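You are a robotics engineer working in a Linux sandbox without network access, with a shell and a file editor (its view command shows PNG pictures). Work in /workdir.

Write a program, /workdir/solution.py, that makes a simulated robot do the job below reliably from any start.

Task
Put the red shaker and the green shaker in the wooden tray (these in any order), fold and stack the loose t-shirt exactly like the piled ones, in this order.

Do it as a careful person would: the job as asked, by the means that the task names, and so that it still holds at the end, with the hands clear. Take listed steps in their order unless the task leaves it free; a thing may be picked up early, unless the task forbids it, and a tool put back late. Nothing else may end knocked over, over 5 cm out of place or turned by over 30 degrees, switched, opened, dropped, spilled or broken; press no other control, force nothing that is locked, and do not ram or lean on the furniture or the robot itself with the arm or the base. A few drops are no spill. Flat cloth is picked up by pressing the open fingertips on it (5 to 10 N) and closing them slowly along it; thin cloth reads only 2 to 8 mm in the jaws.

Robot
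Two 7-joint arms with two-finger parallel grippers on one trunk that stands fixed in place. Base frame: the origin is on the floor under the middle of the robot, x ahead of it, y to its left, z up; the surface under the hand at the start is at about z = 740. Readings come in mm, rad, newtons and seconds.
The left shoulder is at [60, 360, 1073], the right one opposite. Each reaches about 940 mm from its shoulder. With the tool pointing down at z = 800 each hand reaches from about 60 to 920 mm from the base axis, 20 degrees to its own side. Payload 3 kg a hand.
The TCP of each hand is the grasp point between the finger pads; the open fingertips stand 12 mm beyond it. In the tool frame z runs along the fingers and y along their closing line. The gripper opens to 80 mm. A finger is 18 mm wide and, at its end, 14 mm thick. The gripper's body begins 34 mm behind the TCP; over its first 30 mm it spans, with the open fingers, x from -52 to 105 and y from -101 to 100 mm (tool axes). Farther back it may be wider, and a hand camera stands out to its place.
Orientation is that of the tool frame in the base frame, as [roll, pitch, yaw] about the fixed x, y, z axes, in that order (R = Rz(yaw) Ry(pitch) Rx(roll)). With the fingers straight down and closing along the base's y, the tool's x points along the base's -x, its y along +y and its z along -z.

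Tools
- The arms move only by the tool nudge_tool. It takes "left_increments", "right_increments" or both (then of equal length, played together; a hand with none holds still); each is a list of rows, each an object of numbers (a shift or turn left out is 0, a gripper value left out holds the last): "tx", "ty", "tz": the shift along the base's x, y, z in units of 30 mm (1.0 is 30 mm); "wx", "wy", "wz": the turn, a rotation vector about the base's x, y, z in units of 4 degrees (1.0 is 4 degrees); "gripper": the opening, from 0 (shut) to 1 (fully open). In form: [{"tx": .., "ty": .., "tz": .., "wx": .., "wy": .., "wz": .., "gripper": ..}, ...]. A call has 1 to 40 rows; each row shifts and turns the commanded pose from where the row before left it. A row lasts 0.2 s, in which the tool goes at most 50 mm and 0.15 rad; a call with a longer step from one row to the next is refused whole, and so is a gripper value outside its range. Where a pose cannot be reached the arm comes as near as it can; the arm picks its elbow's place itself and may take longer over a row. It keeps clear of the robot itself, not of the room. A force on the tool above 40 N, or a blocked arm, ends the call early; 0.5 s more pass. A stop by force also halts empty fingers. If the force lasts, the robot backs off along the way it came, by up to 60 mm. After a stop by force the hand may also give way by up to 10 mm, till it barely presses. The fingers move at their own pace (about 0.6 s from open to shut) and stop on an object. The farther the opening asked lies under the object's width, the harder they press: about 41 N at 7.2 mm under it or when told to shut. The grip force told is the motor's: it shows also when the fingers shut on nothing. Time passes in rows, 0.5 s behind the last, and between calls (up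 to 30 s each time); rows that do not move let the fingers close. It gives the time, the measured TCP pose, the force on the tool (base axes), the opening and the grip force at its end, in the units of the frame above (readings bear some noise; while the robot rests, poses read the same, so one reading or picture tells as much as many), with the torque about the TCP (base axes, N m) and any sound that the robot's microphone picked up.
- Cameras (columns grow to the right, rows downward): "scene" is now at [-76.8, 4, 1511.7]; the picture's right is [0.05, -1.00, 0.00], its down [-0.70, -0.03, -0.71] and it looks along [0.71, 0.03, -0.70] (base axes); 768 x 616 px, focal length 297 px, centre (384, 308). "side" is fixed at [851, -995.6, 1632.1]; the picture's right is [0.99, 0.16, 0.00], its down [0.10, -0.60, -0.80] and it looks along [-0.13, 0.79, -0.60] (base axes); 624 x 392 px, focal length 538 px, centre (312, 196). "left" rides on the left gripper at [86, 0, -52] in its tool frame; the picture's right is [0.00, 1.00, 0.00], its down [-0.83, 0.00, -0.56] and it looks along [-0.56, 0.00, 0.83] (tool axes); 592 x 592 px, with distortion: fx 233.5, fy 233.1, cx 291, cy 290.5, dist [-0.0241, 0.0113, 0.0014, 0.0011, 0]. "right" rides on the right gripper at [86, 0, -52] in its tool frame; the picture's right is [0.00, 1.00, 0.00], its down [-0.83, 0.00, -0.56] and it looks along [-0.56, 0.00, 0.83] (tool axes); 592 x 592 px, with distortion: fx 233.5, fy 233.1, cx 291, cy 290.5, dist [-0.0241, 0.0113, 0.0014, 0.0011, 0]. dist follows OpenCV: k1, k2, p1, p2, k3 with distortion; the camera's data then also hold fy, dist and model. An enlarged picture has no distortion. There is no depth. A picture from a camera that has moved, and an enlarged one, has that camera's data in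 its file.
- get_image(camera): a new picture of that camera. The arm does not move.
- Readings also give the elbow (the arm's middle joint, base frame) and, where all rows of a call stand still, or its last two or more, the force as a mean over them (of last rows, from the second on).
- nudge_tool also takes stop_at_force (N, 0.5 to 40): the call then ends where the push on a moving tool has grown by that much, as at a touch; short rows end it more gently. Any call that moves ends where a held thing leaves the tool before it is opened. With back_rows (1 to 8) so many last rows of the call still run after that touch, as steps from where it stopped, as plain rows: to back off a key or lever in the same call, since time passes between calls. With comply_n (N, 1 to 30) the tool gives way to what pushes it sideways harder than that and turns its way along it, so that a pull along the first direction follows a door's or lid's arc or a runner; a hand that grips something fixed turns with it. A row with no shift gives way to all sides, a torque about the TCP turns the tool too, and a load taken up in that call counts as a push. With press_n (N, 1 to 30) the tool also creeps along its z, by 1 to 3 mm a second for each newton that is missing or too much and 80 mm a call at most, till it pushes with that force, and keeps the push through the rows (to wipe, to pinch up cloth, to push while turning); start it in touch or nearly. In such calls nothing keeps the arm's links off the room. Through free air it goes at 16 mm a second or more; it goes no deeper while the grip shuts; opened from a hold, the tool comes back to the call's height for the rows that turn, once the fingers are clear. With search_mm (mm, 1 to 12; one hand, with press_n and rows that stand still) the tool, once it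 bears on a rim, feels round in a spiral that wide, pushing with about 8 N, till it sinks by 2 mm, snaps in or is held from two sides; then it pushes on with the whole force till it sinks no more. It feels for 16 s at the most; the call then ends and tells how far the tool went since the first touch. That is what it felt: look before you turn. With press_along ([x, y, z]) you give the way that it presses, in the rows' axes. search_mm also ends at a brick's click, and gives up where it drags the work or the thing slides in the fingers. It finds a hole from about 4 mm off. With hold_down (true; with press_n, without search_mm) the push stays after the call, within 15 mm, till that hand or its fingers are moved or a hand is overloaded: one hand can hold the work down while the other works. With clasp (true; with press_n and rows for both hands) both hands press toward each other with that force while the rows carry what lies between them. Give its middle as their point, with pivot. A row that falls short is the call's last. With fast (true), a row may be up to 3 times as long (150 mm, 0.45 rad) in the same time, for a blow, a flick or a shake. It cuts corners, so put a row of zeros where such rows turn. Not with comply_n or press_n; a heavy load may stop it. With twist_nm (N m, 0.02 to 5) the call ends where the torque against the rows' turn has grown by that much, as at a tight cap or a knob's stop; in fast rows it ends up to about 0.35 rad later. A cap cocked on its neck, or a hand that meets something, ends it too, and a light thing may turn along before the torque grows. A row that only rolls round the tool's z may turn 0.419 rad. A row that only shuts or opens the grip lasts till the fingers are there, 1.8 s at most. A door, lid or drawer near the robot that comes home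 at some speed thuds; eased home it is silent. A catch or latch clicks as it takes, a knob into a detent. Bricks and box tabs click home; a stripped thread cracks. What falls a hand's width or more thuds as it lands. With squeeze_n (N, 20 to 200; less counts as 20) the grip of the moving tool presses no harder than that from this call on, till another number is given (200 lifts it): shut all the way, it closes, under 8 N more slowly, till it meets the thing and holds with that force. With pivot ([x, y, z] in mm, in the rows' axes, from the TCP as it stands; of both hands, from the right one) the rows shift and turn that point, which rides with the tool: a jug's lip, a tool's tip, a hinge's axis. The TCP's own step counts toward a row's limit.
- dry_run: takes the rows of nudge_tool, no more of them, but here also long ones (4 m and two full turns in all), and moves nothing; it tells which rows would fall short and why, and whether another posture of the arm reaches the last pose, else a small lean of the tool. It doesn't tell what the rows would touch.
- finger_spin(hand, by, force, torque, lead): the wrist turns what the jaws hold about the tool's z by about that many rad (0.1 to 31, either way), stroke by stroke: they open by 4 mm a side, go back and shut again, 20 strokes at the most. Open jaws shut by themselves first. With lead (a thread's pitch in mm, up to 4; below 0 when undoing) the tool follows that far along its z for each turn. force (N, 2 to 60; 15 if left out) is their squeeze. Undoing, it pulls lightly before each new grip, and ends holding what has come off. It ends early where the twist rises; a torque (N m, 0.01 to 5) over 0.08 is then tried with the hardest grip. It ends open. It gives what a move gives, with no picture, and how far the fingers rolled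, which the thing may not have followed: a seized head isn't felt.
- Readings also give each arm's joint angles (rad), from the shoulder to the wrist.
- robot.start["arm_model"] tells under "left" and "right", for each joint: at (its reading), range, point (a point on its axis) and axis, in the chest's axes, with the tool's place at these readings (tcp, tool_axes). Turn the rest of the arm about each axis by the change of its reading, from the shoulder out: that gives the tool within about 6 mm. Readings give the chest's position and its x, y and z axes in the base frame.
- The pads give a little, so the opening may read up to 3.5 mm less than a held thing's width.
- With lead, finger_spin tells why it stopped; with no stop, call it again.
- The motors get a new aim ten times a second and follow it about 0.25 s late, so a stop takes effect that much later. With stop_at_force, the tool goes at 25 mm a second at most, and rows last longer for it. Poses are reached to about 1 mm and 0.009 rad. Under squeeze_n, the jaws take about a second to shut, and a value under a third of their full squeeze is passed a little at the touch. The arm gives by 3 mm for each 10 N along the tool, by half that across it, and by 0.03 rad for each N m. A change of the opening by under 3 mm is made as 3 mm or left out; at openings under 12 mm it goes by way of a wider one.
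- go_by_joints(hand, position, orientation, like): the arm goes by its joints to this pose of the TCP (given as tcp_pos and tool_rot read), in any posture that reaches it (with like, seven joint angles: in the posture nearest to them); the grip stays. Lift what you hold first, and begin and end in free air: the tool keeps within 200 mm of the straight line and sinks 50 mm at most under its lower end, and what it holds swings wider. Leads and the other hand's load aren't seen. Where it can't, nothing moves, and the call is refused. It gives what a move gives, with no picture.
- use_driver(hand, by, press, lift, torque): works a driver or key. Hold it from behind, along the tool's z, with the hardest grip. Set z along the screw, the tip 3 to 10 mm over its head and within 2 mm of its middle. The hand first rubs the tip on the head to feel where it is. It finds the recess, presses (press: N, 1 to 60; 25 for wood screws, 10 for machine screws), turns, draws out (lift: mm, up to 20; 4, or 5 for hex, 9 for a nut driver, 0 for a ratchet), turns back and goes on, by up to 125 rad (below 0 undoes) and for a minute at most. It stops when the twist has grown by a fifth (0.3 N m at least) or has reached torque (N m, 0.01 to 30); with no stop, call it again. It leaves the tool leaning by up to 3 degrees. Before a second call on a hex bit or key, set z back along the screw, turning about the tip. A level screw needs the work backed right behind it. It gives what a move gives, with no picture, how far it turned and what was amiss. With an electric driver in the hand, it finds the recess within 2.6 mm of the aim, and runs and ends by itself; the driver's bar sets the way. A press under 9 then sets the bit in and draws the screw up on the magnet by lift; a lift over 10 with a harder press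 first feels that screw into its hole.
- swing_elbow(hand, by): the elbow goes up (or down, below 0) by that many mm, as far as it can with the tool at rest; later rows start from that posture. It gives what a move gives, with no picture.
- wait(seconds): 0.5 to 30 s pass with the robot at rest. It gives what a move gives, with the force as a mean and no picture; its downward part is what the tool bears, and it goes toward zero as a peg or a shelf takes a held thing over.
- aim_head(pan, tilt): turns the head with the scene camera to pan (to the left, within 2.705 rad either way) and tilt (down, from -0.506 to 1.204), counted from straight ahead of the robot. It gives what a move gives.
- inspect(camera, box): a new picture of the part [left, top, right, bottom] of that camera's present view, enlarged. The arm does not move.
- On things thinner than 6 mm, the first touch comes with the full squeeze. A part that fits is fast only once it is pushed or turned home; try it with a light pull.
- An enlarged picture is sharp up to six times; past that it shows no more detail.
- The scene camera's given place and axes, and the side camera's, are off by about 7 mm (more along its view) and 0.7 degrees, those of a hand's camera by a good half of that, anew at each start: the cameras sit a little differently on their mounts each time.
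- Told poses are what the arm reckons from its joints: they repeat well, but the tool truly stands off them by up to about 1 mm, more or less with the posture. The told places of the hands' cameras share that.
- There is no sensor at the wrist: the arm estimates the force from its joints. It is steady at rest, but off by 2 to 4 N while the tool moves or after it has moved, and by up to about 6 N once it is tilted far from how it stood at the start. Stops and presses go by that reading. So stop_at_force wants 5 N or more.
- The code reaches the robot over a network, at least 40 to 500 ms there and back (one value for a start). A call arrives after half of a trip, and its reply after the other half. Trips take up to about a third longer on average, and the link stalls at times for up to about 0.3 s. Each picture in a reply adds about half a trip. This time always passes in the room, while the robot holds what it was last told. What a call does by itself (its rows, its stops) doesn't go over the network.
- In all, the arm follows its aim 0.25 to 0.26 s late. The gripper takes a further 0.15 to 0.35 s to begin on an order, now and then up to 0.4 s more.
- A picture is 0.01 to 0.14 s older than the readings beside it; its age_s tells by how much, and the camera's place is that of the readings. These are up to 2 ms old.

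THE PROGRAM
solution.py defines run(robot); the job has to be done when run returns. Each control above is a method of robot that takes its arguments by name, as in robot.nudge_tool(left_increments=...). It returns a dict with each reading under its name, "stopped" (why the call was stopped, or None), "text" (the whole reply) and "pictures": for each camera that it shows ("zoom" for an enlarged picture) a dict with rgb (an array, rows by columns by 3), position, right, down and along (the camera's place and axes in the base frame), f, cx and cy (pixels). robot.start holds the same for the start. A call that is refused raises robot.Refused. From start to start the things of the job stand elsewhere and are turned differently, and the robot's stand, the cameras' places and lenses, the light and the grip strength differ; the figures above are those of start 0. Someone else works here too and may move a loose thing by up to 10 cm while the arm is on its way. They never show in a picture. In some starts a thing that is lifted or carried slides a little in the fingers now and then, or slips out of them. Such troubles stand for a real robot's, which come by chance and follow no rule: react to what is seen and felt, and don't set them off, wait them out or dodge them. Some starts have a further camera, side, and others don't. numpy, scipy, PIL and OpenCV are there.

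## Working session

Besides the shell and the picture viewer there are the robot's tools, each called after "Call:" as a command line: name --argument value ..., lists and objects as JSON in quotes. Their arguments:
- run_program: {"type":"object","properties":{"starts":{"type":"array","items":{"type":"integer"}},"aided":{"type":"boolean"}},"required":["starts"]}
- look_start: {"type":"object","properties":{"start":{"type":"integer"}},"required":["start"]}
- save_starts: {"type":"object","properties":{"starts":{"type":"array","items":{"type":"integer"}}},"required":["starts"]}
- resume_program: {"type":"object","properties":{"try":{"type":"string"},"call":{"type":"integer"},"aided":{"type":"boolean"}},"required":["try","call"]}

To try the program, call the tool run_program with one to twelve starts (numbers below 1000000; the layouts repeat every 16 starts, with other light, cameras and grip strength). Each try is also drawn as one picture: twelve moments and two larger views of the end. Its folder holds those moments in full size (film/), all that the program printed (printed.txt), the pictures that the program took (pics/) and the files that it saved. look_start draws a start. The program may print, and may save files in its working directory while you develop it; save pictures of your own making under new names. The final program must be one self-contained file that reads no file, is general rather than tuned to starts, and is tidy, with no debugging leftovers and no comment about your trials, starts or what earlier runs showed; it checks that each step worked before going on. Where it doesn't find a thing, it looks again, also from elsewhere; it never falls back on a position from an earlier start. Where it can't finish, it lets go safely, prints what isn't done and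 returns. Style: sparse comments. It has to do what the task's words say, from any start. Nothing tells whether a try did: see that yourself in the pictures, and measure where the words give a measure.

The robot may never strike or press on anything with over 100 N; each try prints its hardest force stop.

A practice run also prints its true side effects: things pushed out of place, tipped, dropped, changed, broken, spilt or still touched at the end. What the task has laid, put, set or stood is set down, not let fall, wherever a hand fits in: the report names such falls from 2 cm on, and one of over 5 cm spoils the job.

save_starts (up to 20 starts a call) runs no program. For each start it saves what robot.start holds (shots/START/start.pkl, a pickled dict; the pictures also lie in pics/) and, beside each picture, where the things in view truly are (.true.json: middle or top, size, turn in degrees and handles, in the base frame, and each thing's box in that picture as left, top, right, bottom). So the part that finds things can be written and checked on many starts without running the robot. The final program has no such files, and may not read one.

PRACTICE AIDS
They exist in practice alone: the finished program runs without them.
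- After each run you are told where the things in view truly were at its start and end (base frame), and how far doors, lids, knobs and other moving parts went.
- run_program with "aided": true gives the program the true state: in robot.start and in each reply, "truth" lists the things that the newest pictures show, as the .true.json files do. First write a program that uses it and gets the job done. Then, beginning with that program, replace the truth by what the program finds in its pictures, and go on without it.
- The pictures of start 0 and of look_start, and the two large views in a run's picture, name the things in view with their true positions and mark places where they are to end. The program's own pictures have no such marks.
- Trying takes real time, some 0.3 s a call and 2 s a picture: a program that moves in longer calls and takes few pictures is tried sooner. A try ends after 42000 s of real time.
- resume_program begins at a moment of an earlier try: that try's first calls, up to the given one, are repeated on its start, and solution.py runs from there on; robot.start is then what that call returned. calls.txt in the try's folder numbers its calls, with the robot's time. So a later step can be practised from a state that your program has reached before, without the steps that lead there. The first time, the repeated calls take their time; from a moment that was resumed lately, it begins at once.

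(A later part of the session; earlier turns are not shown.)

```bash
cd /workdir && cat src/d_shape.py && cat dev/mock.py && cat dev/t_dec.py
```

```text
# ---------------------------------------------------------------- the shirt's shape

# One half of the flat shirt: along its axis from the hem, and sideways.
HEM, ARMPIT, CUFF, SLEEVE, SHOULDER, NECK = (0, 155), (240, 157), (228, 191), (305, 254), (380, 142), (432, 53)
HALF_PATTERN = np.array([HEM, ARMPIT, CUFF, SLEEVE, SHOULDER, NECK, (420, 22)], float)
PATTERN = np.vstack([HALF_PATTERN, HALF_PATTERN[::-1] * [1, -1]])
PRINT_MIDDLE, COLLAR_RISE, PILE_HALF = (260.0, 0.0), 12.0, (100.0, 90.0)
STEP = 5.0


def resampled(polygon, step=STEP):
    """Evenly spaced points round a polygon, and their outward normals."""
    closed = np.vstack([polygon, polygon[:1]])
    along = np.append(0, np.cumsum(np.linalg.norm(np.diff(closed, axis=0), axis=1)))
    points = np.column_stack([np.interp(np.arange(0, along[-1], step), along, c) for c in closed.T])
    if cv2.contourArea(points.astype(np.float32), oriented=True) < 0:
        points = points[::-1]
    tangents = np.roll(points, -2, 0) - np.roll(points, 2, 0)
    return points, tangents[:, ::-1] * [1, -1] / np.maximum(np.linalg.norm(tangents, axis=1, keepdims=True), 1e-6)


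def tidied(mask):
    return ndimage.binary_closing(ndimage.binary_opening(mask, iterations=2), iterations=3)


def silhouette(grid, mask, printed):
    """The largest patch of a mask of cloth; None if it is too small for a shirt."""
    labels, _ = ndimage.label(mask)
    areas = np.bincount(labels[mask], minlength=1) * grid.cell ** 2
    return Silhouette(grid, ndimage.binary_fill_holes(labels == areas.argmax()), printed) if areas.max() > 4000 else None


class Silhouette:
    """A patch of cloth, and where the print shows in it."""

    def __init__(self, grid, mask, printed):
        printed = grid.xy[ndimage.binary_opening(printed & mask)]
        self.grid, self.mask, self.printed = grid, mask, printed if len(printed) > 30 else printed[:0]
        contour = max(cv2.findContours(mask.astype(np.uint8), cv2.RETR_EXTERNAL, cv2.CHAIN_APPROX_NONE)[0], key=len)
        outline = ndimage.gaussian_filter1d(grid.place(contour[:, 0, ::-1]), 1.2, axis=0, mode='wrap')
        self.points, self.normals = resampled(outline)
        self.points += self.normals * grid.cell / 2
        self.tree = spatial.cKDTree(np.hstack([self.points, 22 * self.normals]))
        self.area = mask.sum() * grid.cell ** 2
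        self.centre = grid.xy[mask].mean(0)

    def tips(self):
        """The corners and lobes of the outline, each with the way that it points."""
        span = 7
        chords = self.points - (np.roll(self.points, span, 0) + np.roll(self.points, -span, 0)) / 2
        bulge = np.sum(chords * self.normals, 1)
        peaks = (bulge > 8) & (bulge == ndimage.maximum_filter1d(bulge, 11, mode='wrap'))
        return [(self.points[k], unit(chords[k])) for k in np.flatnonzero(peaks)]


def shoulder_line(sideways):
    return np.interp(abs(sideways), [NECK[1], SHOULDER[1]], [NECK[0], SHOULDER[0]])


def folded_half(hem, shoulder):
    """Half the outline once the side is folded in, so far from the axis at the hem and at the shoulder."""
    return np.array([(0, hem), (shoulder_line(shoulder), shoulder), *HALF_PATTERN[-2:]], float)


def joined(left_half, right_half):
    return np.vstack([left_half, right_half[::-1] * [1, -1]])


class Fit:
    """A flat outline, or its part round a point, laid where its edges run along the silhouette's."""

    def __init__(self, shape, origin, angle, outline=PATTERN, part=None):
        self.shape, self.origin, self.angle = shape, np.array(origin, float), angle
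        self.points, self.normals = resampled(outline)
        tolerances = (16, 14, 12, 10, 8, 7, 6)
        if part is not None:
            near = np.linalg.norm(self.points - part, axis=1) < 135
            self.points, self.normals, tolerances = self.points[near], self.normals[near], (32, 26, 20, *tolerances)
        for tolerance in tolerances:
            points, normals, gaps, weights = self.agreement(tolerance)
            middle = weights @ points / max(weights.sum(), 1e-9)
            arms = (points - middle) / 150
            slopes = np.column_stack([normals, arms[:, 0] * normals[:, 1] - arms[:, 1] * normals[:, 0]])
            move = np.linalg.solve(slopes.T * weights @ slopes + 0.5 * np.eye(3), slopes.T @ (weights * gaps))
            self.origin = placed(self.origin - middle, middle + move[:2], move[2] / 150)
            self.angle += move[2] / 150
        self.matched = self.agreement(12)[3]
        outline = outline.astype(np.float32)
        self.beyond = np.array([-cv2.pointPolygonTest(outline, (float(a), float(b)), True)
                                for a, b in self.local(shape.points)])
        self.score = STEP * (self.matched.sum() - np.clip((self.beyond - 12) / 50, 0, 1).sum())
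        if len(shape.printed):
            self.score += 150 - 2.5 * min(np.linalg.norm(shape.printed.mean(0) - self.place(PRINT_MIDDLE)), 100)

    def place(self, local):
        return placed(local, self.origin, self.angle)

    def local(self, points):
        return relative(points, self.origin, self.angle)

    def agreement(self, tolerance):
        points, normals = self.place(self.points), placed(self.normals, np.zeros(2), self.angle)
        unlike, nearest = self.shape.tree.query(np.hstack([points, 22 * normals]))
        gaps = np.sum((self.shape.points[nearest] - points) * normals, 1)
        return points, normals, gaps, np.exp(-0.5 * (unlike / (tolerance + 2)) ** 4)

    def seen(self, local, radius):
        """The share of the outline round this point that shows in the silhouette."""
        return self.matched[np.linalg.norm(self.points - local, axis=1) < radius].mean()

    def edge(self, axis, sign, low, high):
        """Where the silhouette ends along (0) or across (1) the pattern, between two places on the other axis."""
        points, normals = self.local(self.shape.points), placed(self.shape.normals, np.zeros(2), -self.angle)
        chosen = (normals[:, axis] * sign > 0.5) & (points[:, 1 - axis] > low) & (points[:, 1 - axis] < high)
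        return np.median(points[chosen, axis]) if chosen.any() else math.nan

    def site(self, local, radius=50):
        """Where a point near the outline lies, going by the edges next to it."""
        _, normals, gaps, weights = self.agreement(16)
        weights = weights * (np.linalg.norm(self.points - local, axis=1) < radius)
        return self.place(local) + np.linalg.solve(normals.T * weights @ normals + 0.7 * np.eye(2),
                                                   normals.T @ (weights * gaps))


def fit_pattern(shape, expected=None, cell=12.0):
    """Lets pairs of like edges vote for where the pattern lies, and refines the best places.
    Given the middle of the hem and the way to the collar, it looks only near that."""
    points, normals = resampled(PATTERN)
    grid = Grid(shape.centre - 900, shape.centre + 900, cell)
    places = []
    for angle in expected[1] + np.radians(np.arange(-18, 19, 6)) if expected else np.radians(np.arange(0, 360, 6)):
        i, j = np.nonzero(shape.normals @ placed(normals, np.zeros(2), angle).T > 0.97)
        origins = shape.points[i] - placed(points[j], np.zeros(2), angle)
        votes = np.zeros(grid.shape)
        np.add.at(votes, tuple(np.clip(np.round(grid.index(origins)).astype(int), 0, grid.shape[0] - 1).T), 1)
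        votes = ndimage.gaussian_filter(votes, 0.8)
        if expected:
            votes *= np.linalg.norm(grid.xy - expected[0], axis=-1) < 70
        peaks = np.argwhere((votes == ndimage.maximum_filter(votes, 5)) & (votes > 0.6 * votes.max()))
        places += [(votes[tuple(k)], grid.place(k), angle) for k in peaks]
    places.sort(key=lambda p: -p[0])
    return max((Fit(shape, origin, angle) for _, origin, angle in places[:70]), key=lambda f: f.score, default=None)


class Side:
    """One side of the shirt (k = 1 or -1): the pattern fitted round its corner of the hem and round its shoulder,
    each None unless it lies flat. Once opened, the shirt may have a pleat across the chest that turns the shoulder
    about the armpit."""

    def __init__(self, fit, k, opened):
        self.fit, self.k = fit, k
        corner, armpit = np.array(HEM) * [1, k], np.array(ARMPIT) * [1, k]
        hems = [Fit(fit.shape, fit.place((along, 0)), fit.angle, part=corner) for along in ((0, 40, -40) if opened else (0,))]
        hems = [f for f in hems if f.seen((0, k * 105), 45) > 0.75 and f.seen((60, k * 155), 60) > 0.6
                and abs(f.angle - fit.angle) < 0.35]
        nearly_flat = opened and fit.seen((0, k * 60), 55) > 0.8 and fit.seen((130, k * 155), 70) > 0.5
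        self.hem = max(hems, key=lambda f: f.matched.sum(), default=fit if nearly_flat else None)
        body = self.hem if opened and self.hem else fit
        angles = body.angle - k * np.array((0.0, 0.2, 0.4, 0.6) if opened else (0.0,))
        shoulders = [Fit(fit.shape, placed(-armpit, body.place(armpit), a), a, part=(355, k * 150)) for a in angles]
        shoulders = [f for f, a in zip(shoulders, angles) if abs(f.angle - a) < 0.25 and f.seen((385, k * 135), 60) > 0.8
                     and max(f.seen((410, k * 60), 35), f.seen((295, k * 235), 45)) > 0.7]
        collar = Fit(fit.shape, fit.origin, fit.angle, part=(400, 0))
        flat_collar = (opened and abs(collar.angle - fit.angle) < 0.25 and collar.seen((410, k * 85), 45) > 0.75
                       and collar.seen((410, -k * 60), 55) > 0.6)
        self.shoulder = max(shoulders, key=lambda f: f.matched.sum(), default=collar if flat_collar else None)
        log('side', k, 'hem', len(hems), nearly_flat, 'collar %.2f %.2f' % (collar.seen((410, k * 85), 45), collar.seen((410, -k * 60), 55)), 'shoulder', len(shoulders), self.shoulder and '%.2f turn %.2f' % (self.shoulder.matched.mean(), k * (body.angle - self.shoulder.angle)))  # DEV

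    def tip_near(self, local):
        xy = self.fit.place(np.array(local) * [1, self.k])
        return min((tip - 18 * way for tip, way in self.fit.shape.tips() if math.dist(tip, xy) < 100),
                   key=lambda tip: math.dist(tip, xy), default=None)

    def sleeve(self):
        if self.shoulder and self.shoulder.seen((295, self.k * 235), 45) > 0.5:
            return self.shoulder.site((303, self.k * 222))
        return self.tip_near(SLEEVE)


def printed_pixels(blob):
    return np.argwhere(blob.picture.colour('red') & (blob.filled() > 0))[:, ::-1]


class Pile:
    """The folded shirts as a box: its middle, the way that the collars point, half sizes and height."""

    def __init__(self, blobs, table):
        self.table, self.blobs = table, blobs
        prints = [printed_pixels(b) for b in blobs]

        def marks(height):
            return np.array([b.picture.on_level(p, table + height).mean(0) for b, p in zip(blobs, prints)])

        self.height = min(np.arange(10.0, 130.0), key=lambda height: marks(height).var(0).sum())
        middle, mark = blobs[-1].centre, marks(self.height).mean(0)
        v = optimize.least_squares(lambda v: np.concatenate([b.misfit(self.corners(v[:2], v[2], v[3:])) for b in blobs]),
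                                   [*middle, angle_of(middle - mark), *PILE_HALF], loss='soft_l1', f_scale=2).x
        self.centre, self.angle, self.half = v[:2], v[2], v[3:]
        self.mark = relative(mark, self.centre, self.angle)

    def corners(self, centre, angle, half):
        rim = np.sign(COMPASS + 1e-6) * (half - 14) + 14 * COMPASS
        rims = [np.column_stack([rim, np.full(len(rim), z)]) for z in (8, self.height - 6)]
        collar = [(half[0] + COLLAR_RISE, k * NECK[1], self.height - 6) for k in (-1, 1)]
        return placed(np.vstack([*rims, collar]), centre, angle, self.table)

    def outline(self):
        return self.corners(self.centre, self.angle, self.half)[:, :2]

    def follow(self, blob, least=5.0, tolerance=4.0):
        """Takes over the place of a patch that has the pile's outline, if it has been moved."""
        if blob is not None:
            v, misfit = blob.fit(lambda v: self.corners(v[:2], v[2], self.half), [*blob.centre, self.angle])
            log('follow', v, misfit)  # DEV
            if misfit < tolerance and (np.linalg.norm(v[:2] - self.centre) > least or abs(v[2] - self.angle) > least / 120):
                self.centre, self.angle = v[:2], v[2]
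import sys,pickle,cv2,numpy as np,math,os,warnings; warnings.simplefilter('ignore')
sys.path.insert(0,'/workdir'); sys.path.insert(0,'/workdir/dev')
import solution as S
from truth import layout
from scipy.spatial.transform import Rotation as R
os.makedirs('/workdir/tmp/mock',exist_ok=True); os.chdir('/workdir/tmp/mock')
OFF=[(0,0),(0,0),(0,100),(-50,-150),(-100,-300),(0,100),(0,100),(0,50),(0,100),(0,0),(0,-100),(0,150),(0,0),(-100,-200),(0,100),(-150,-150)]
class Robot:
    class Refused(Exception): pass
    def __init__(s,k):
        s.start=pickle.load(open('/workdir/shots/%d/start.pkl'%k,'rb')); s.st={a:b for a,b in s.start.items() if a!='pictures'}
        s.T=layout(k); s.off=np.array(OFF[k],float); s.arms=None; s.step=None; s.worst=[]; s.printed=None
        c=np.array(s.T['yellow t-shirt']['centre'][:2]); s.shirt=c+np.array([(86,-103),(0,-115),(-30,-70),(-80,-60),(-106,40),(-50,75),(-30,135),(50,100),(80,50)],float)
        s.lays=0; s.seq=[]; s.edge=k%2; s.stacked=0; t=s.T['pile_top']; s.pile=[np.array(t['centre'][:2]),math.radians(t['yaw']+90)]
    def dry_run(s,**k): return {'text':'ok'}
    def go_by_joints(s,hand,position,orientation,like):
        assert len(like)==7; s.st[hand+'_tcp_pos']=position; s.st[hand+'_tool_rot']=orientation; s.st['t']+=3; s.st[hand+'_joint angles']=like
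        s.arms.state.update(s.st); q=s.arms.measured(hand,0.)
        if s.arms.slack(hand,q)<2: s.worst.append(('travel',hand,q.round(2)))
        return {**s.st,'stopped':None,'text':''}
    def nudge_tool(s,left_increments=None,right_increments=None,**opt):
        n=0; low={}
        for h,rows in (('left',left_increments),('right',right_increments)):
            if rows is None: continue
            n=len(rows); assert 0<n<=40
            p=np.array(s.st[h+'_tcp_pos'],float); r=R.from_euler('xyz',s.st[h+'_tool_rot'])
            for row in rows:
                d=np.array([row.get(k,0) for k in ('tx','ty','tz')])*30; w=np.radians(np.array([row.get(k,0) for k in ('wx','wy','wz')])*4)
                assert np.isfinite(d).all() and np.linalg.norm(d)<=50 and np.linalg.norm(w)<=0.15,(d,w)
                p=p+d; r=R.from_rotvec(w)*r
                if 'gripper' in row:
                    was=s.st[h+'_opening']; s.st[h+'_opening']=row['gripper']*80 or 5.0
                    if was<10 and row['gripper']>0 and h=='right': s.event='open'
                if opt.get('stop_at_force')==6: p[2]=max(p[2],757)
                s.st[h+'_tcp_pos']=p.tolist(); s.st[h+'_tool_rot']=r.as_euler('xyz').tolist()
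                if s.arms:
                    s.arms.state.update(s.st); q=s.arms.measured(h,0.); sl=s.arms.slack(h,q)
                    if np.linalg.norm(q[:2]-s.arms.shoulder[h][:2])<290: low[h+' near']=(0,q.round())
                    if sl<2 and sl<low.get(h,(9,))[0]: low[h]=(round(sl),q.round(2))
                    pushing=sys._getframe(2).f_code.co_name=='push_pile'
                    if pushing and q[2]<775:
                        tip=q[:2]+12*r.apply([0,0,1])[:2]; rel=S.relative(tip,*s.pile); over=90+14-abs(rel[1])
                        if over>0: s.pile[0]=s.pile[0]-np.sign(rel[1])*over*S.leftward(S.heading(s.pile[1]))
                    elif s.step and s.step.cloth.hits(q): low[h+' hits']=(0,q.round(2))
        s.st['t']+=n*0.2+0.7
        if low: S.log('  !!',low); s.worst.append(low)
        return {**s.st,'stopped':None,'text':''}
    def render(s,d):
        p=S.Picture({**d,'rgb':np.zeros(d['shape'],np.uint8)}); im=np.full(d['shape'],(120,80,50),np.uint8)
        def poly(pts,col,z=None):
            pts=np.asarray(pts,float)
            if z is not None: pts=np.column_stack([pts,np.full(len(pts),z)])
            cv2.fillPoly(im,[p.project(pts).round().astype(np.int32)],col)
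        g=np.array([(x,y) for x,y in [(450,y) for y in range(-370,591,40)]+[(1100,y) for y in range(591,-371,-40)]],float)
        poly(g+s.off,(150,150,150),740)
        c,a=s.pile
        top=770+25*s.stacked
        box=S.placed([(x*98,y*90,z) for x in(-1,1) for y in(-1,1) for z in (745,top)],c,a)
        cv2.fillPoly(im,[cv2.convexHull(p.project(box).round().astype(np.int32))],(230,190,70))
        poly(S.placed([(-75,-32),(-75,32),(-43,32),(-43,-32)],c,a),(220,60,50),top+4)
        st=s.step
        if s.stacked: return im
        if st:
            cl=st.cloth; L,Rr=(cl.tip(h) for h in S.HANDS); hold=[cl.holds([h]) for h in S.HANDS]
            if all(hold):
                z=s.arms.aim['left'][2]-12; P=S.placed(S.joined(S.folded_half(90,80),S.HALF_PATTERN),np.array([z-75,L[1]+15]),-math.pi/2); poly([[Rr[0],q[1],q[0]] for q in P],(230,190,70))
                if 1: poly([[Rr[0],L[1]-245+dy,z-dz] for dy,dz in((-16,50),(16,50),(16,114),(-16,114))],(220,60,50))
                return im
        poly(s.shirt,(230,190,70),743)
        if s.printed is not None: poly(s.printed,(220,60,50),748)
        return im
    def pic(s,camera,box=None):
        if camera=='scene':
            d=dict(s.start['pictures']['scene']); d['shape']=(616,768,3)
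            if box:
                k=min(768/(box[2]-box[0]),616/(box[3]-box[1])); d['f']*=k; d['cx']=(d['cx']-box[0])*k; d['cy']=(d['cy']-box[1])*k
        elif camera=='side': d=dict(s.start['pictures']['side']); d['shape']=(392,624,3)
        else:
            d=dict(s.start['pictures'][camera]); r=R.from_euler('xyz',s.st[camera+'_tool_rot']); d['shape']=(592,592,3)
            d.update(position=np.array(s.st[camera+'_tcp_pos'])+r.apply([86,0,-52]),right=r.apply([0,1,0]),down=r.apply([-0.829,0,-0.559]),along=r.apply([-0.559,0,0.829]))
        d['rgb']=s.render(d); s.st['t']+=0.3
        return {**s.st,'pictures':{camera if box is None else 'zoom':d}}
    def get_image(s,camera): return s.pic(camera)
    def inspect(s,camera,box): return s.pic(camera,box)
class FakeTray: room=S.Tray.room
def go(k,variant=None):
    open('log.txt','w').close(); S.CLOCK[2]=0; S.V.clear(); S.V.update(rounds=6); S.V.update(variant or {})
    r=Robot(k); b=S.Bench(r); r.arms=b.arms
    b.middle=(np.array(r.T['pile_top']['centre'][:2])+r.T['yellow t-shirt']['centre'][:2])/2
    b.pile_seen=np.array(r.T['pile_top']['centre'][:2]); b.head_view=b.arms.picture('scene'); b.front,b.back=450+r.off[0],985+r.off[0]; b.touch=dict.fromkeys(S.HANDS,752.2)
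    tray=FakeTray(); tray.centre=np.array(r.T['shaker tray']['top'][:2]); tray.angle=math.radians(r.T['shaker tray']['yaw']); tray.half=np.array([75,55.])
    st=getattr(S,'DevStep',S.ShirtStep)(b,tray); r.step=st; cl=st.cloth
    old=cl.let_go
    def let_go(*a,**kw):
        L,Rr=(cl.tip(h) for h in S.HANDS); who=sys._getframe(1).f_code.co_name; who=sys._getframe(2).f_code.co_name if who=='lay_out' else who; old(*a,**kw); r.lays+=1; r.seq.append(who)
        r.printed=None
        if who=='spread' and kw.get('hands'):
            r.seq[-1]='trail'
            r.shirt=L+np.array([(25,-10),(80,250),(20,480),(-70,300),(-25,-10)],float)*[1,-1]
        elif who=='lay_from_hem':
            a=S.angle_of(L-Rr)-math.pi/2; P=S.PATTERN if r.edge else np.array([p for p in S.PATTERN if abs(p[1])<160]); r.shirt=S.placed(P,(L+Rr)/2-15*S.heading(a),a)
        elif who=='run' or who=='spread' and r.edge:
            r.shirt=S.placed(np.array([(0,155),(240,157),(228,191),(305,254),(330,150),(340,0),(330,-150),(305,-254),(228,-191),(240,-157),(0,-155)],float),(L+Rr)/2-[300,0],0.0)
        elif who=='spread':
            r.shirt=S.placed(np.array([S.HEM,S.ARMPIT,S.CUFF,S.SLEEVE,S.SHOULDER,S.NECK,(420,22),(420,-22),(432,-53),(380,-142),(305,-254),(228,-191),(240,-157),(150,-100)],float)*[1,-1]-[0,-155],L+[10,15],math.radians(-139))
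        elif who=='lay_from_side': r.shirt=S.placed(S.joined(S.HALF_PATTERN,S.folded_half(90,80)),np.array([L[0]+75,L[1]+15]),-math.pi/2)
        elif who=='fold_sides':
            o=np.array([L[0]-76,L[1]+15]); r.shirt=S.placed(S.joined(S.folded_half(93,80),S.folded_half(93,80)),o,-math.pi/2)
            r.printed=S.placed([(245,-32),(245,32),(280,32),(280,-32)],o,-math.pi/2)
        elif who=='stack': r.stacked=1
    cl.let_go=let_go
    try: st.run(); res='ok'
    except S.Trouble as e: res=repr(e)
    L=open('log.txt').read()
    print(k,res,'t %.0f'%r.st['t'],' '.join(w[-6:] for w in r.seq),'pushed %.0f'%st.pushed,[l.split('] ',1)[1][:56] for l in L.split('\n') if 'hem way' in l],r.worst[:4])
    return L
if __name__=='__main__':
    ks=[int(a) for a in sys.argv[1:]]
    for k in ks: L=go(k)
    if len(ks)==1: print('\n'.join(l[:170] for l in L.split('\n')[:200] if not any(w in l for w in (' None','travel','follow','down','shut'))))
import sys,pickle,math,numpy as np,cv2,os,warnings; warnings.simplefilter('ignore')
sys.path.insert(0,'/workdir'); sys.path.insert(0,'/workdir/dev')
import solution as S, mock
from ortho import load,ortho
# t_dec.py cols RUN_startS:p,p ... : what the program would do on saved pictures
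ims=[]
for a in sys.argv[2:]:
    run,_,ps=a.partition(':'); k=int(run.split('start')[1].split('_')[0])%16
    r=mock.Robot(k); b=S.Bench(r); r.arms=b.arms
    b.middle=(np.array(r.T['pile_top']['centre'][:2])+r.T['yellow t-shirt']['centre'][:2])/2
    b.pile_seen=np.array(r.T['pile_top']['centre'][:2]); b.head_view=b.arms.picture('scene'); b.front,b.back=450+r.off[0],985+r.off[0]; b.touch=dict.fromkeys(S.HANDS,752.2)
    tray=mock.FakeTray(); tray.centre=np.array(r.T['shaker tray']['top'][:2]); tray.angle=math.radians(r.T['shaker tray']['yaw']); tray.half=np.array([75,55.])
    st=S.ShirtStep(b,tray); cl=st.cloth
    for p in ps.split(','):
        opened=p[-1] in 'est'; f='/workdir/runs/%s/p%02d.pkl'%(run,int(p.rstrip('est'))); pic,_=load(f)
        shape=S.silhouette(cl.grid,cl.covered(pic,743),cl.grid.sample(pic,pic.colour('red'),743)>0.5)
        if opened:
            y=shape.points[:,1].max(); st.expected=np.array([max(b.front+340,725)-135 if p[-1]=='e' else max(b.front+33,400)+(85 if p[-1]=='s' else 135),y-5])
        fit,sides,unc=st.study(shape)
        e=st.edge_hold(sides); h=st.side_hold(sides,unc or not (e or opened))
        o=np.array(mock.OFF[k]); im,px=ortho(f,o+[420,-160],o+[900,500],1.9)
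        for q,w in zip(fit.place(fit.points)[::3],fit.matched[::3]): cv2.circle(im,px(q),0,(255,255,255),-1)
        for sd in sides:
            for ft in (sd.hem,sd.shoulder):
                if ft:
                    for q,w in zip(ft.place(ft.points)[::2],ft.matched[::2]): cv2.circle(im,px(q),1,(0,130,0) if w>.5 else (200,0,200),-1)
        if h: cv2.arrowedLine(im,px(h[0]['right']),px(h[0]['left']),(0,0,0),2,tipLength=0.05)
        elif e: cv2.arrowedLine(im,px(e['right']),px(e['left']),(0,0,255),2,tipLength=0.05)
        else:
            cl.footprint=lambda sh:None; q,hem=st.first_hold(shape,sides); cv2.circle(im,px(q),8,(0,0,255) if hem else (0,0,0),2)
        cv2.putText(im,'%s p%s %.0f %s'%(run[1:3]+'_'+run[9:],p,fit.score,h[1:] if h else ''),(30,14),0,0.45,(0,0,255),1); ims.append(im)
cols=int(sys.argv[1]); h,w=ims[0].shape[:2]; ims=[cv2.resize(i,(w,h)) for i in ims]
while len(ims)%cols: ims.append(ims[0]*0)
cv2.imwrite('/workdir/tmp/m.png',np.vstack([np.hstack(ims[i:i+cols]) for i in range(0,len(ims),cols)]))
```

```bash
cd /workdir && cat src/a_core.py && cat dev/seq.py && cat dev/lg.sh && ls; ls tries* runs* 2>/dev/null | head -50
```

```text
"""Puts two egg shakers in a tray, then spreads, folds and stacks a t-shirt."""
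import copy
import math
import re
import pickle, time, traceback  # DEV

import cv2
import numpy as np
from scipy import ndimage, optimize, spatial
from scipy.spatial.transform import Rotation

HANDS = ('left', 'right')
SIDE = {'left': 1.0, 'right': -1.0}
OTHER = {'left': 'right', 'right': 'left'}
FINGERTIP = 12.0
FULL_OPENING = 80.0
ROW_TIME, ROW_SHIFT, ROW_TURN = 0.2, 48.0, 0.145
ARM_LENGTH, HAND_LENGTH, WRIST_OFFSET = 719.0, 207.0, 88.0
COMPASS = np.array([(math.cos(a), math.sin(a)) for a in np.linspace(0, 2 * math.pi, 48, endpoint=False)])
HAND_CAMERA = (86.0, 0.0, -52.0)
HAND_HULL = np.array([(x, y, z) for x in (-52, 45) for y in (-101, -50, 0, 50, 101) for z in (-34, -110)]
                     + [(x, y, z) for x, z in ((85, -34), (108, -50), (108, -80)) for y in (-25, 25)]
                     + [(x, y, -280) for x in (-60, 60) for y in (-60, 60)], float)


class Trouble(Exception):
    """A step did not work out."""


def unit(v):
    v = np.asarray(v, float)
    return v / max(np.linalg.norm(v), 1e-9)


def heading(angle):
    return np.array([math.cos(angle), math.sin(angle)])


def angle_of(v):
    return math.atan2(v[1], v[0])


def leftward(v):
    return np.array([-v[1], v[0]])


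def wrap(angle, period=2 * math.pi):
    return (angle + period / 2) % period - period / 2


def pose(xy, z, yaw=0.0, lean=(0.0, 0.0)):
    """Fingers down, closing along y turned by yaw, then leant so that they point towards lean (rad)."""
    return np.array([xy[0], xy[1], z, yaw, lean[0], lean[1]], float)


def shifted(p, xy=(0.0, 0.0), z=0.0):
    return p + np.array([xy[0], xy[1], z, 0.0, 0.0, 0.0])


def rotation(p):
    return (Rotation.from_rotvec([p[5], -p[4], 0.0]) * Rotation.from_euler('z', p[3])
            * Rotation.from_euler('y', math.pi))


# ---------------------------------------------------------------- arms

class Arms:
    """Plays paths of poses on both arms and keeps track of what they were told."""

    def __init__(self, robot):
        self.robot = robot
        self.state = dict(robot.start)
        chest = np.array(self.state['chest position'])
        self.shoulder = {h: chest + np.array(robot.start['arm_model'][h]['point'][0]) for h in HANDS}
        self.aim = {h: self.measured(h, 0.0) for h in HANDS}
        self.shut = dict.fromkeys(HANDS, False)
        self.mounts = {}

    def note(self, reply):
        self.state.update(reply)
        return reply

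    def opening(self, hand):
        return self.state[hand + '_opening']

    def force(self, hand):
        return np.array(self.state[hand + '_wrist_force'])

    def measured(self, hand, near_yaw):
        turn = Rotation.from_euler('xyz', self.state[hand + '_tool_rot'])
        along = turn.apply([0, 0, 1])
        lean = unit(along[:2]) * math.acos(np.clip(-along[2], -1, 1))
        upright = Rotation.from_rotvec([lean[1], -lean[0], 0.0]).inv() * turn
        yaw = near_yaw + wrap(angle_of(upright.apply([-1, 0, 0])) - near_yaw)
        tcp = self.state[hand + '_tcp_pos']
        return pose(tcp, tcp[2], yaw, lean)

    def bearing(self, hand, xy):
        return angle_of(np.asarray(xy[:2]) - self.shoulder[hand][:2])

    def slack(self, hand, p):
        """By how many mm the arm is longer than it needs to be for this pose."""
        along = rotation(p).apply([0, 0, 1])
        back = self.shoulder[hand] - (p[:3] - HAND_LENGTH * along)
        wrist = back - WRIST_OFFSET * unit(back - (back @ along) * along)
        return ARM_LENGTH - np.linalg.norm(wrist)

    def yaw_near(self, hand, xy, yaw, wanted, period=math.pi):
        """The yaw equal to the given one (modulo period) that the wrist allows, nearest to the wanted."""
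        middle = self.bearing(hand, xy) - SIDE[hand] * 0.785
        options = [middle + wrap(yaw - middle, period) + k * period for k in (-1, 0, 1)]
        return min(options, key=lambda y: abs(y - wanted) + 100 * max(0.0, abs(y - middle) - 2.6))

    def plan(self, steps):
        """Cuts steps into steps of one row. A step holds poses under 'left' and 'right',
        openings (mm) under 'grip', and a 'speed' or a number of 'rows'."""
        now = {h: self.aim[h] for h in HANDS if any(h in s or h in s.get('grip', ()) for s in steps)}
        path = []
        for step in steps:
            goal = {h: step.get(h, p) for h, p in now.items()}
            shift = max(np.linalg.norm(goal[h][:3] - p[:3]) for h, p in now.items())
            per_row = min(ROW_SHIFT, step.get('speed', math.inf) * ROW_TIME)
            count = max(step.get('rows', 1), math.ceil(shift / per_row - 1e-6))
            count = max(count, math.ceil(max(np.abs(goal[h] - p)[3:].max() for h, p in now.items()) / ROW_TURN - 1e-6))
            while max(self.row_turn(p, goal[h], count) for h, p in now.items()) > ROW_TURN + 0.003:
                count += 1
            for k in range(1, count + 1):
                path.append({h: p + (goal[h] - p) * k / count for h, p in now.items()})
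            path[-count]['grip'] = step.get('grip', {})
            now = goal
        return path

    def rows(self, path):
        rows = {}
        for hand in (h for h in HANDS if h in path[0]):
            poses = [self.aim[hand]] + [step[hand] for step in path]
            rows[hand + '_increments'] = [self.row(a, b) for a, b in zip(poses, poses[1:])]
            for row, step in zip(rows[hand + '_increments'], path):
                if hand in step.get('grip', ()):
                    row['gripper'] = min(1.0, step['grip'][hand] / FULL_OPENING)
        return rows

    def feasible(self, *steps):
        try:
            text = self.robot.dry_run(**self.rows(self.plan(steps)[:40]))['text']
        except self.robot.Refused:
            return False
        log('dry', text[:300])  # DEV
        return 'short by' not in text

    def arrived(self, hand, p, within=5.0):
        found = self.measured(hand, p[3])
        return np.linalg.norm(found[:3] - p[:3]) < within and np.abs(found[3:] - p[3:]).max() < within / 50

    def play(self, *steps, **options):
        """Gives the reason if the robot stopped on the way. Past a row that falls short, it goes on."""
        path = self.plan(steps)
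        while path:
            lead = self.plan(path[:1])
            part = (lead + path[1:])[:40]
            reply = self.note(self.robot.nudge_tool(**self.rows(part), **options))
            short = re.search(r'as far as the arm can: rows? (\d+)', reply['text'])
            done = min(int(short.group(1)), len(part)) if short else len(part)
            for step in part[:done]:
                self.shut.update({h: opening == 0 for h, opening in step.get('grip', {}).items()})
            for hand in (h for h in HANDS if h in part[0]):
                told = part[done - 1][hand]
                if short or reply['stopped'] or np.abs(told - self.measured(hand, told[3]))[:3].max() > 6: log(hand, 'told', told, 'off', self.measured(hand, told[3]) - told, (reply['stopped'] or '')[:110], [l[60:] for l in reply['text'].split('\n') if 'reach' in l and hand in l[:6]])  # DEV
                astray = short or reply['stopped'] or 'press_n' in options or not self.arrived(hand, told, 3)
                self.aim[hand] = self.measured(hand, told[3]) if astray else told
            if reply['stopped']:
                return reply['stopped']
            path = path[max(1, done - len(lead) + 1):]
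        return None

    def posture(self, hand, p, splay):
        """Roughly the joint angles for a pose with the elbow up, swung outward by splay."""
        bearing, reach = self.bearing(hand, p), np.linalg.norm(p[:2] - self.shoulder[hand][:2])
        upright = [-SIDE[hand] * bearing, np.interp(reach, [360, 800], [-0.6, 0.8]), 0.0,
                   np.interp(reach, [360, 560, 800], [2.5, 2.1, 1.0]), 0.0, 1.1, SIDE[hand] * (p[3] - bearing)]
        return upright + splay * np.array([1.15, 0.0, -1.0, 0.0, -0.65, 0.0, 0.55])

    def travel(self, hand, p, splay=0.0):
        """Goes to a pose in free air by the joints, which leaves them room for the moves that follow."""
        try:
            self.note(self.robot.go_by_joints(hand=hand, position=p[:3].tolist(),
                                              orientation=rotation(p).as_euler('xyz').tolist(),
                                              like=self.posture(hand, p, splay).tolist()))
        except self.robot.Refused as e:
            log('travel refused', hand, p, e)  # DEV
            self.play({hand: p})
            return
        log('travel', hand, p, np.array(self.state[hand + '_joint angles']), self.state['stopped'] or '', self.measured(hand, p[3]) - p)  # DEV
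        self.aim[hand] = p if self.arrived(hand, p, 3) else self.measured(hand, p[3])

    @staticmethod
    def row(a, b):
        turn = np.degrees((rotation(b) * rotation(a).inv()).as_rotvec()) / 4
        values = [*((b[:3] - a[:3]) / 30), *turn]
        return {k: float(v) for k, v in zip(('tx', 'ty', 'tz', 'wx', 'wy', 'wz'), values) if abs(v) > 1e-7}

    @staticmethod
    def row_turn(a, b, count):
        turns = [rotation(a + (b - a) * k / count) for k in range(count + 1)]
        return max((q * p.inv()).magnitude() for p, q in zip(turns, turns[1:]))

    def picture(self, camera, box=None):
        if box is None:
            reply = self.robot.get_image(camera=camera)
        else:
            reply = self.robot.inspect(camera=camera, box=[int(round(v)) for v in box])
        data = self.note(reply)['pictures'][camera if box is None else 'zoom']
        keep(self, data, camera)  # DEV
        return Picture(data).corrected(self.mounts.get(camera, np.zeros(6)))


# ---------------------------------------------------------------- pictures

class Picture:
    """A camera picture with its geometry and its colours, balanced on the grey things in it."""

    def __init__(self, data):
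        self.rgb = np.asarray(data['rgb'])
        self.origin = np.array(data['position'], float)
        self.axes = np.array([data['right'], data['down'], data['along']], float)
        self.focal = np.array([data['f'], data.get('fy', data['f'])], float)
        self.centre = np.array([data['cx'], data['cy']], float)
        self.dist = np.array(data.get('dist', [0.0] * 5), float)
        self.size = np.array(self.rgb.shape[1::-1])
        level = np.log(cv2.GaussianBlur(self.rgb.astype(np.float32), (0, 0), 0.8) + 6)
        warm, blueless = level[..., 0] - level[..., 1], level[..., 1] - level[..., 2]
        grey = (np.hypot(warm, blueless) < 0.22) & (self.rgb.max(2) < 235) & (self.rgb.min(2) > 30)
        if grey.sum() > 500:
            warm, blueless = warm - np.median(warm[grey]), blueless - np.median(blueless[grey])
        self.warm, self.blueless, self.light = warm, blueless, level.mean(2)

    def corrected(self, error):
        picture = copy.copy(self)
        picture.origin = self.origin + error[:3] @ self.axes
        picture.axes = Rotation.from_rotvec(error[3:]).as_matrix() @ self.axes
        return picture

    def upright(self):
        """The same picture in a frame in which a plane that faces the robot is level: x up, z towards the robot."""
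        turn, picture = np.array([[0, 0, -1], [0, 1, 0], [1, 0, 0]]), copy.copy(self)
        picture.origin, picture.axes = self.origin @ turn, self.axes @ turn
        return picture

    def colour(self, name):
        a, b = self.warm, self.blueless
        if name == 'red':
            return (a > 0.55) & (b < 0.5 * a - 0.05)
        if name == 'green':
            return (a < -0.25) & (b > 0.15)
        if name == 'yellow':
            glare = np.interp(self.rgb[..., 1], [190, 215, 238, 250], [0.33, 0.22, 0.2, 0.09])
            return (b - a > glare) & (a > -0.1) & (self.rgb[..., 2] < 228)
        if name == 'print':
            return (a > 0.33) & (b < a + 0.05)
        if name == 'brown':
            return (a > 0.16) & (a < 0.8) & (b > 0.04) & (b < 1.3 * a + 0.1)
        return np.hypot(a, b) < 0.17

    def bend(self, q):
        k1, k2, p1, p2, k3 = self.dist
        x, y = q[..., 0], q[..., 1]
        r = np.minimum(x * x + y * y, 4.0)
        return np.stack([x * k + 2 * p1 * x * y + p2 * (r + 2 * x * x),
                         y * k + p1 * (r + 2 * y * y) + 2 * p2 * x * y], -1)

    def project(self, points):
        local = (np.asarray(points, float) - self.origin) @ self.axes.T
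        return self.bend(local[..., :2] / np.maximum(local[..., 2:], 1e-3)) * self.focal + self.centre

    def rays(self, pixels):
        bent = (np.asarray(pixels, float) - self.centre) / self.focal
        q = bent.copy()
        for _ in range(5):
            q += bent - self.bend(q)
        return np.concatenate([q, np.ones_like(q[..., :1])], -1) @ self.axes

    def on_level(self, pixels, z):
        rays = self.rays(pixels)
        reach = (z - self.origin[2]) / np.minimum(rays[..., 2:], -1e-3)
        return self.origin[:2] + rays[..., :2] * reach

    def onto_level(self, points, z):
        """Where points in space seem to lie on the level z."""
        away = np.asarray(points, float) - self.origin
        return self.origin[:2] + away[..., :2] * (z - self.origin[2]) / away[..., 2:]

    def box_round(self, points):
        pixels = self.project(points)
        return [*np.clip(pixels.min(0), 0, self.size - 9), *np.clip(pixels.max(0), 8, self.size - 1)]

    def blobs(self, mask, z, least=20):
        """The outlines of a mask's patches, in the picture and on the level z."""
        mask = cv2.morphologyEx(mask.astype(np.uint8), cv2.MORPH_OPEN, np.ones((3, 3), np.uint8))
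        found = cv2.findContours(mask, cv2.RETR_EXTERNAL, cv2.CHAIN_APPROX_NONE)[0]
        return [Blob(self, c[:, 0], z) for c in found if cv2.contourArea(c) >= least]


class Blob:
    def __init__(self, picture, pixels, z):
        self.picture, self.pixels, self.z = picture, pixels, z
        self.outline = picture.on_level(pixels, z)
        points = self.outline.astype(np.float32)
        moments = cv2.moments(points)
        self.area = max(abs(moments['m00']), 1e-6)
        self.centre = np.array([moments['m10'], moments['m01']]) / (moments['m00'] or 1e-6)
        self.solidity = self.area / max(cv2.contourArea(cv2.convexHull(points)), 1e-6)
        self.whole = bool(pixels.min() > 0 and (pixels.max(0) < picture.size - 1).all())

    def filled(self):
        mask = np.zeros(self.picture.rgb.shape[:2], np.uint8)
        return cv2.fillPoly(mask, [self.pixels], 1)

    def share_inside(self, mask):
        hull = cv2.fillPoly(np.zeros(mask.shape, np.uint8), [cv2.convexHull(self.pixels)], 1)
        return mask[hull > 0].mean()

    def share_around(self, mask):
        inner = cv2.dilate(self.filled(), np.ones((7, 7), np.uint8))
        return mask[cv2.dilate(inner, np.ones((7, 7), np.uint8)) > inner].mean()

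    def misfit(self, points):
        """By how much the hull of points in space seems to stand out from the outline, all round."""
        return (self.picture.onto_level(points, self.z) @ COMPASS.T).max(0) - (self.outline @ COMPASS.T).max(0)

    def fit(self, model, guess):
        """Fits the hull of model(parameters) to the outline; gives them and the misfit."""
        result = optimize.least_squares(lambda v: self.misfit(model(v)), guess, loss='soft_l1', f_scale=1.5,
                                        max_nfev=40)
        return result.x, float(np.sqrt(np.mean(result.fun ** 2)))


def placed(local, xy, angle, z=0.0):
    """Points given along and across a direction, put at xy."""
    local = np.asarray(local, float)
    world = local.copy()
    world[..., :2] = xy + local[..., :1] * heading(angle) + local[..., 1:2] * leftward(heading(angle))
    world[..., 2:] += z
    return world


def relative(points, xy, angle):
    away = np.asarray(points, float)[..., :2] - xy
    return np.stack([away @ heading(angle), away @ leftward(heading(angle))], -1)

import sys,pickle,cv2,numpy as np,glob,os
sys.path.insert(0,'/workdir/dev')
from ortho import ortho
OFF=[(0,0),(0,0),(0,100),(-50,-150),(-100,-300),(0,100),(0,100),(0,50),(0,100),(0,0),(0,-100),(0,150),(0,0),(-100,-200),(0,100),(-150,-150)]
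# seq.py cols cell RUN_startS[:p,p..] : flat views as ortho, hanging views as taken
cols,cell=int(sys.argv[1]),float(sys.argv[2]); ims=[]
W,H=int(660/cell),int(500/cell)
for a in sys.argv[3:]:
    run,_,ps=a.partition(':'); d='/workdir/runs/'+run; k=int(run.split('start')[1].split('_')[0])%16
    fs=['%s/p%02d.pkl'%(d,int(p)) for p in ps.split(',')] if ps else [f[:-3]+'pkl' for f in sorted(glob.glob(d+'/p*.fit'),key=lambda f:int(f.split('/p')[-1][:-4]))][1:]
    o=np.array(OFF[k])
    for f in fs:
        t='/'.join(f.split('/')[-2:])[:-4].replace('start',''); fit=pickle.load(open(f[:-3]+'fit','rb')) if os.path.exists(f[:-3]+'fit') else None
        if fit: t+=' %s %.0f'%(fit[0],fit[4])
        if fit and fit[0]=='hanging': im=cv2.imread(f[:-3]+'jpg')
        else: im,px=ortho(f,o+[400,-160],o+[900,500],cell)
        im=cv2.resize(im,(W,H)); cv2.putText(im,t,(30,14),0,0.45,(0,0,255),1); ims.append(im)
while len(ims)%cols: ims.append(ims[0]*0)
cv2.imwrite('/workdir/tmp/m.png',np.vstack([np.hstack(ims[i:i+cols]) for i in range(0,len(ims),cols)]))
#!/bin/bash
# log from the end of the shaker step on
f=/workdir/runs/$1/log.txt
if grep -q 'left over\|shakers failed' $f; then sed -n '/left over\|shakers failed/,$p' $f; else cat $f; fi | sed "s/'own_corners': //; s/'top_z': /top /; s/'lies_open': /open /; s/'neck': /N/; s/, /,/g; s/  */ /g; s/stopped in row.*as was asked.*/TOUCH/" | grep -v 'side {\|side None\|TOUCH' | cut -c1-${2:-200}
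__pycache__
dev
pics
runs
shots
solution.py
src
start0
tmp
runs:
002_start0
003_start0
004_start16
004_start17
004_start18
004_start19
004_start20
004_start21
004_start22
004_start23
004_start24
004_start25
004_start26
004_start27
005_start19
005_start20
005_start22
005_start27
005_start29
005_start31
006_start12
006_start15
006_start2
006_start20
006_start6
006_start9
007_start0
007_start1
007_start10
007_start12
007_start7
007_start9
008_start0
008_start1
008_start12
008_start2
008_start7
008_start9
009_start0
009_start15
009_start3
009_start4
009_start5
009_start6
010_start0
010_start15
010_start3
010_start4
010_start5
```

```bash
cd /workdir && ls runs | tr '\n' ' ' && python dev/seq.py 5 2.0 017_start11 017_start14 017_start13 && cp tmp/m.png tmp/m1.png && python dev/seq.py 5 2.0 017_start3 017_start8 017_start4 && cp tmp/m.png tmp/m2.png
```

```text
002_start0 003_start0 004_start16 004_start17 004_start18 004_start19 004_start20 004_start21 004_start22 004_start23 004_start24 004_start25 004_start26 004_start27 005_start19 005_start20 005_start22 005_start27 005_start29 005_start31 006_start12 006_start15 006_start2 006_start20 006_start6 006_start9 007_start0 007_start1 007_start10 007_start12 007_start7 007_start9 008_start0 008_start1 008_start12 008_start2 008_start7 008_start9 009_start0 009_start15 009_start3 009_start4 009_start5 009_start6 010_start0 010_start15 010_start3 010_start4 010_start5 010_start6 011_start6 012_start6 013_start6 014_start0 014_start11 014_start13 014_start15 014_start2 014_start4 015_start0 015_start15 015_start4 016_start11 016_start13 016_start14 016_start3 016_start4 016_start8 017_start11 017_start13 017_start14 017_start3 017_start4 017_start8 
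```

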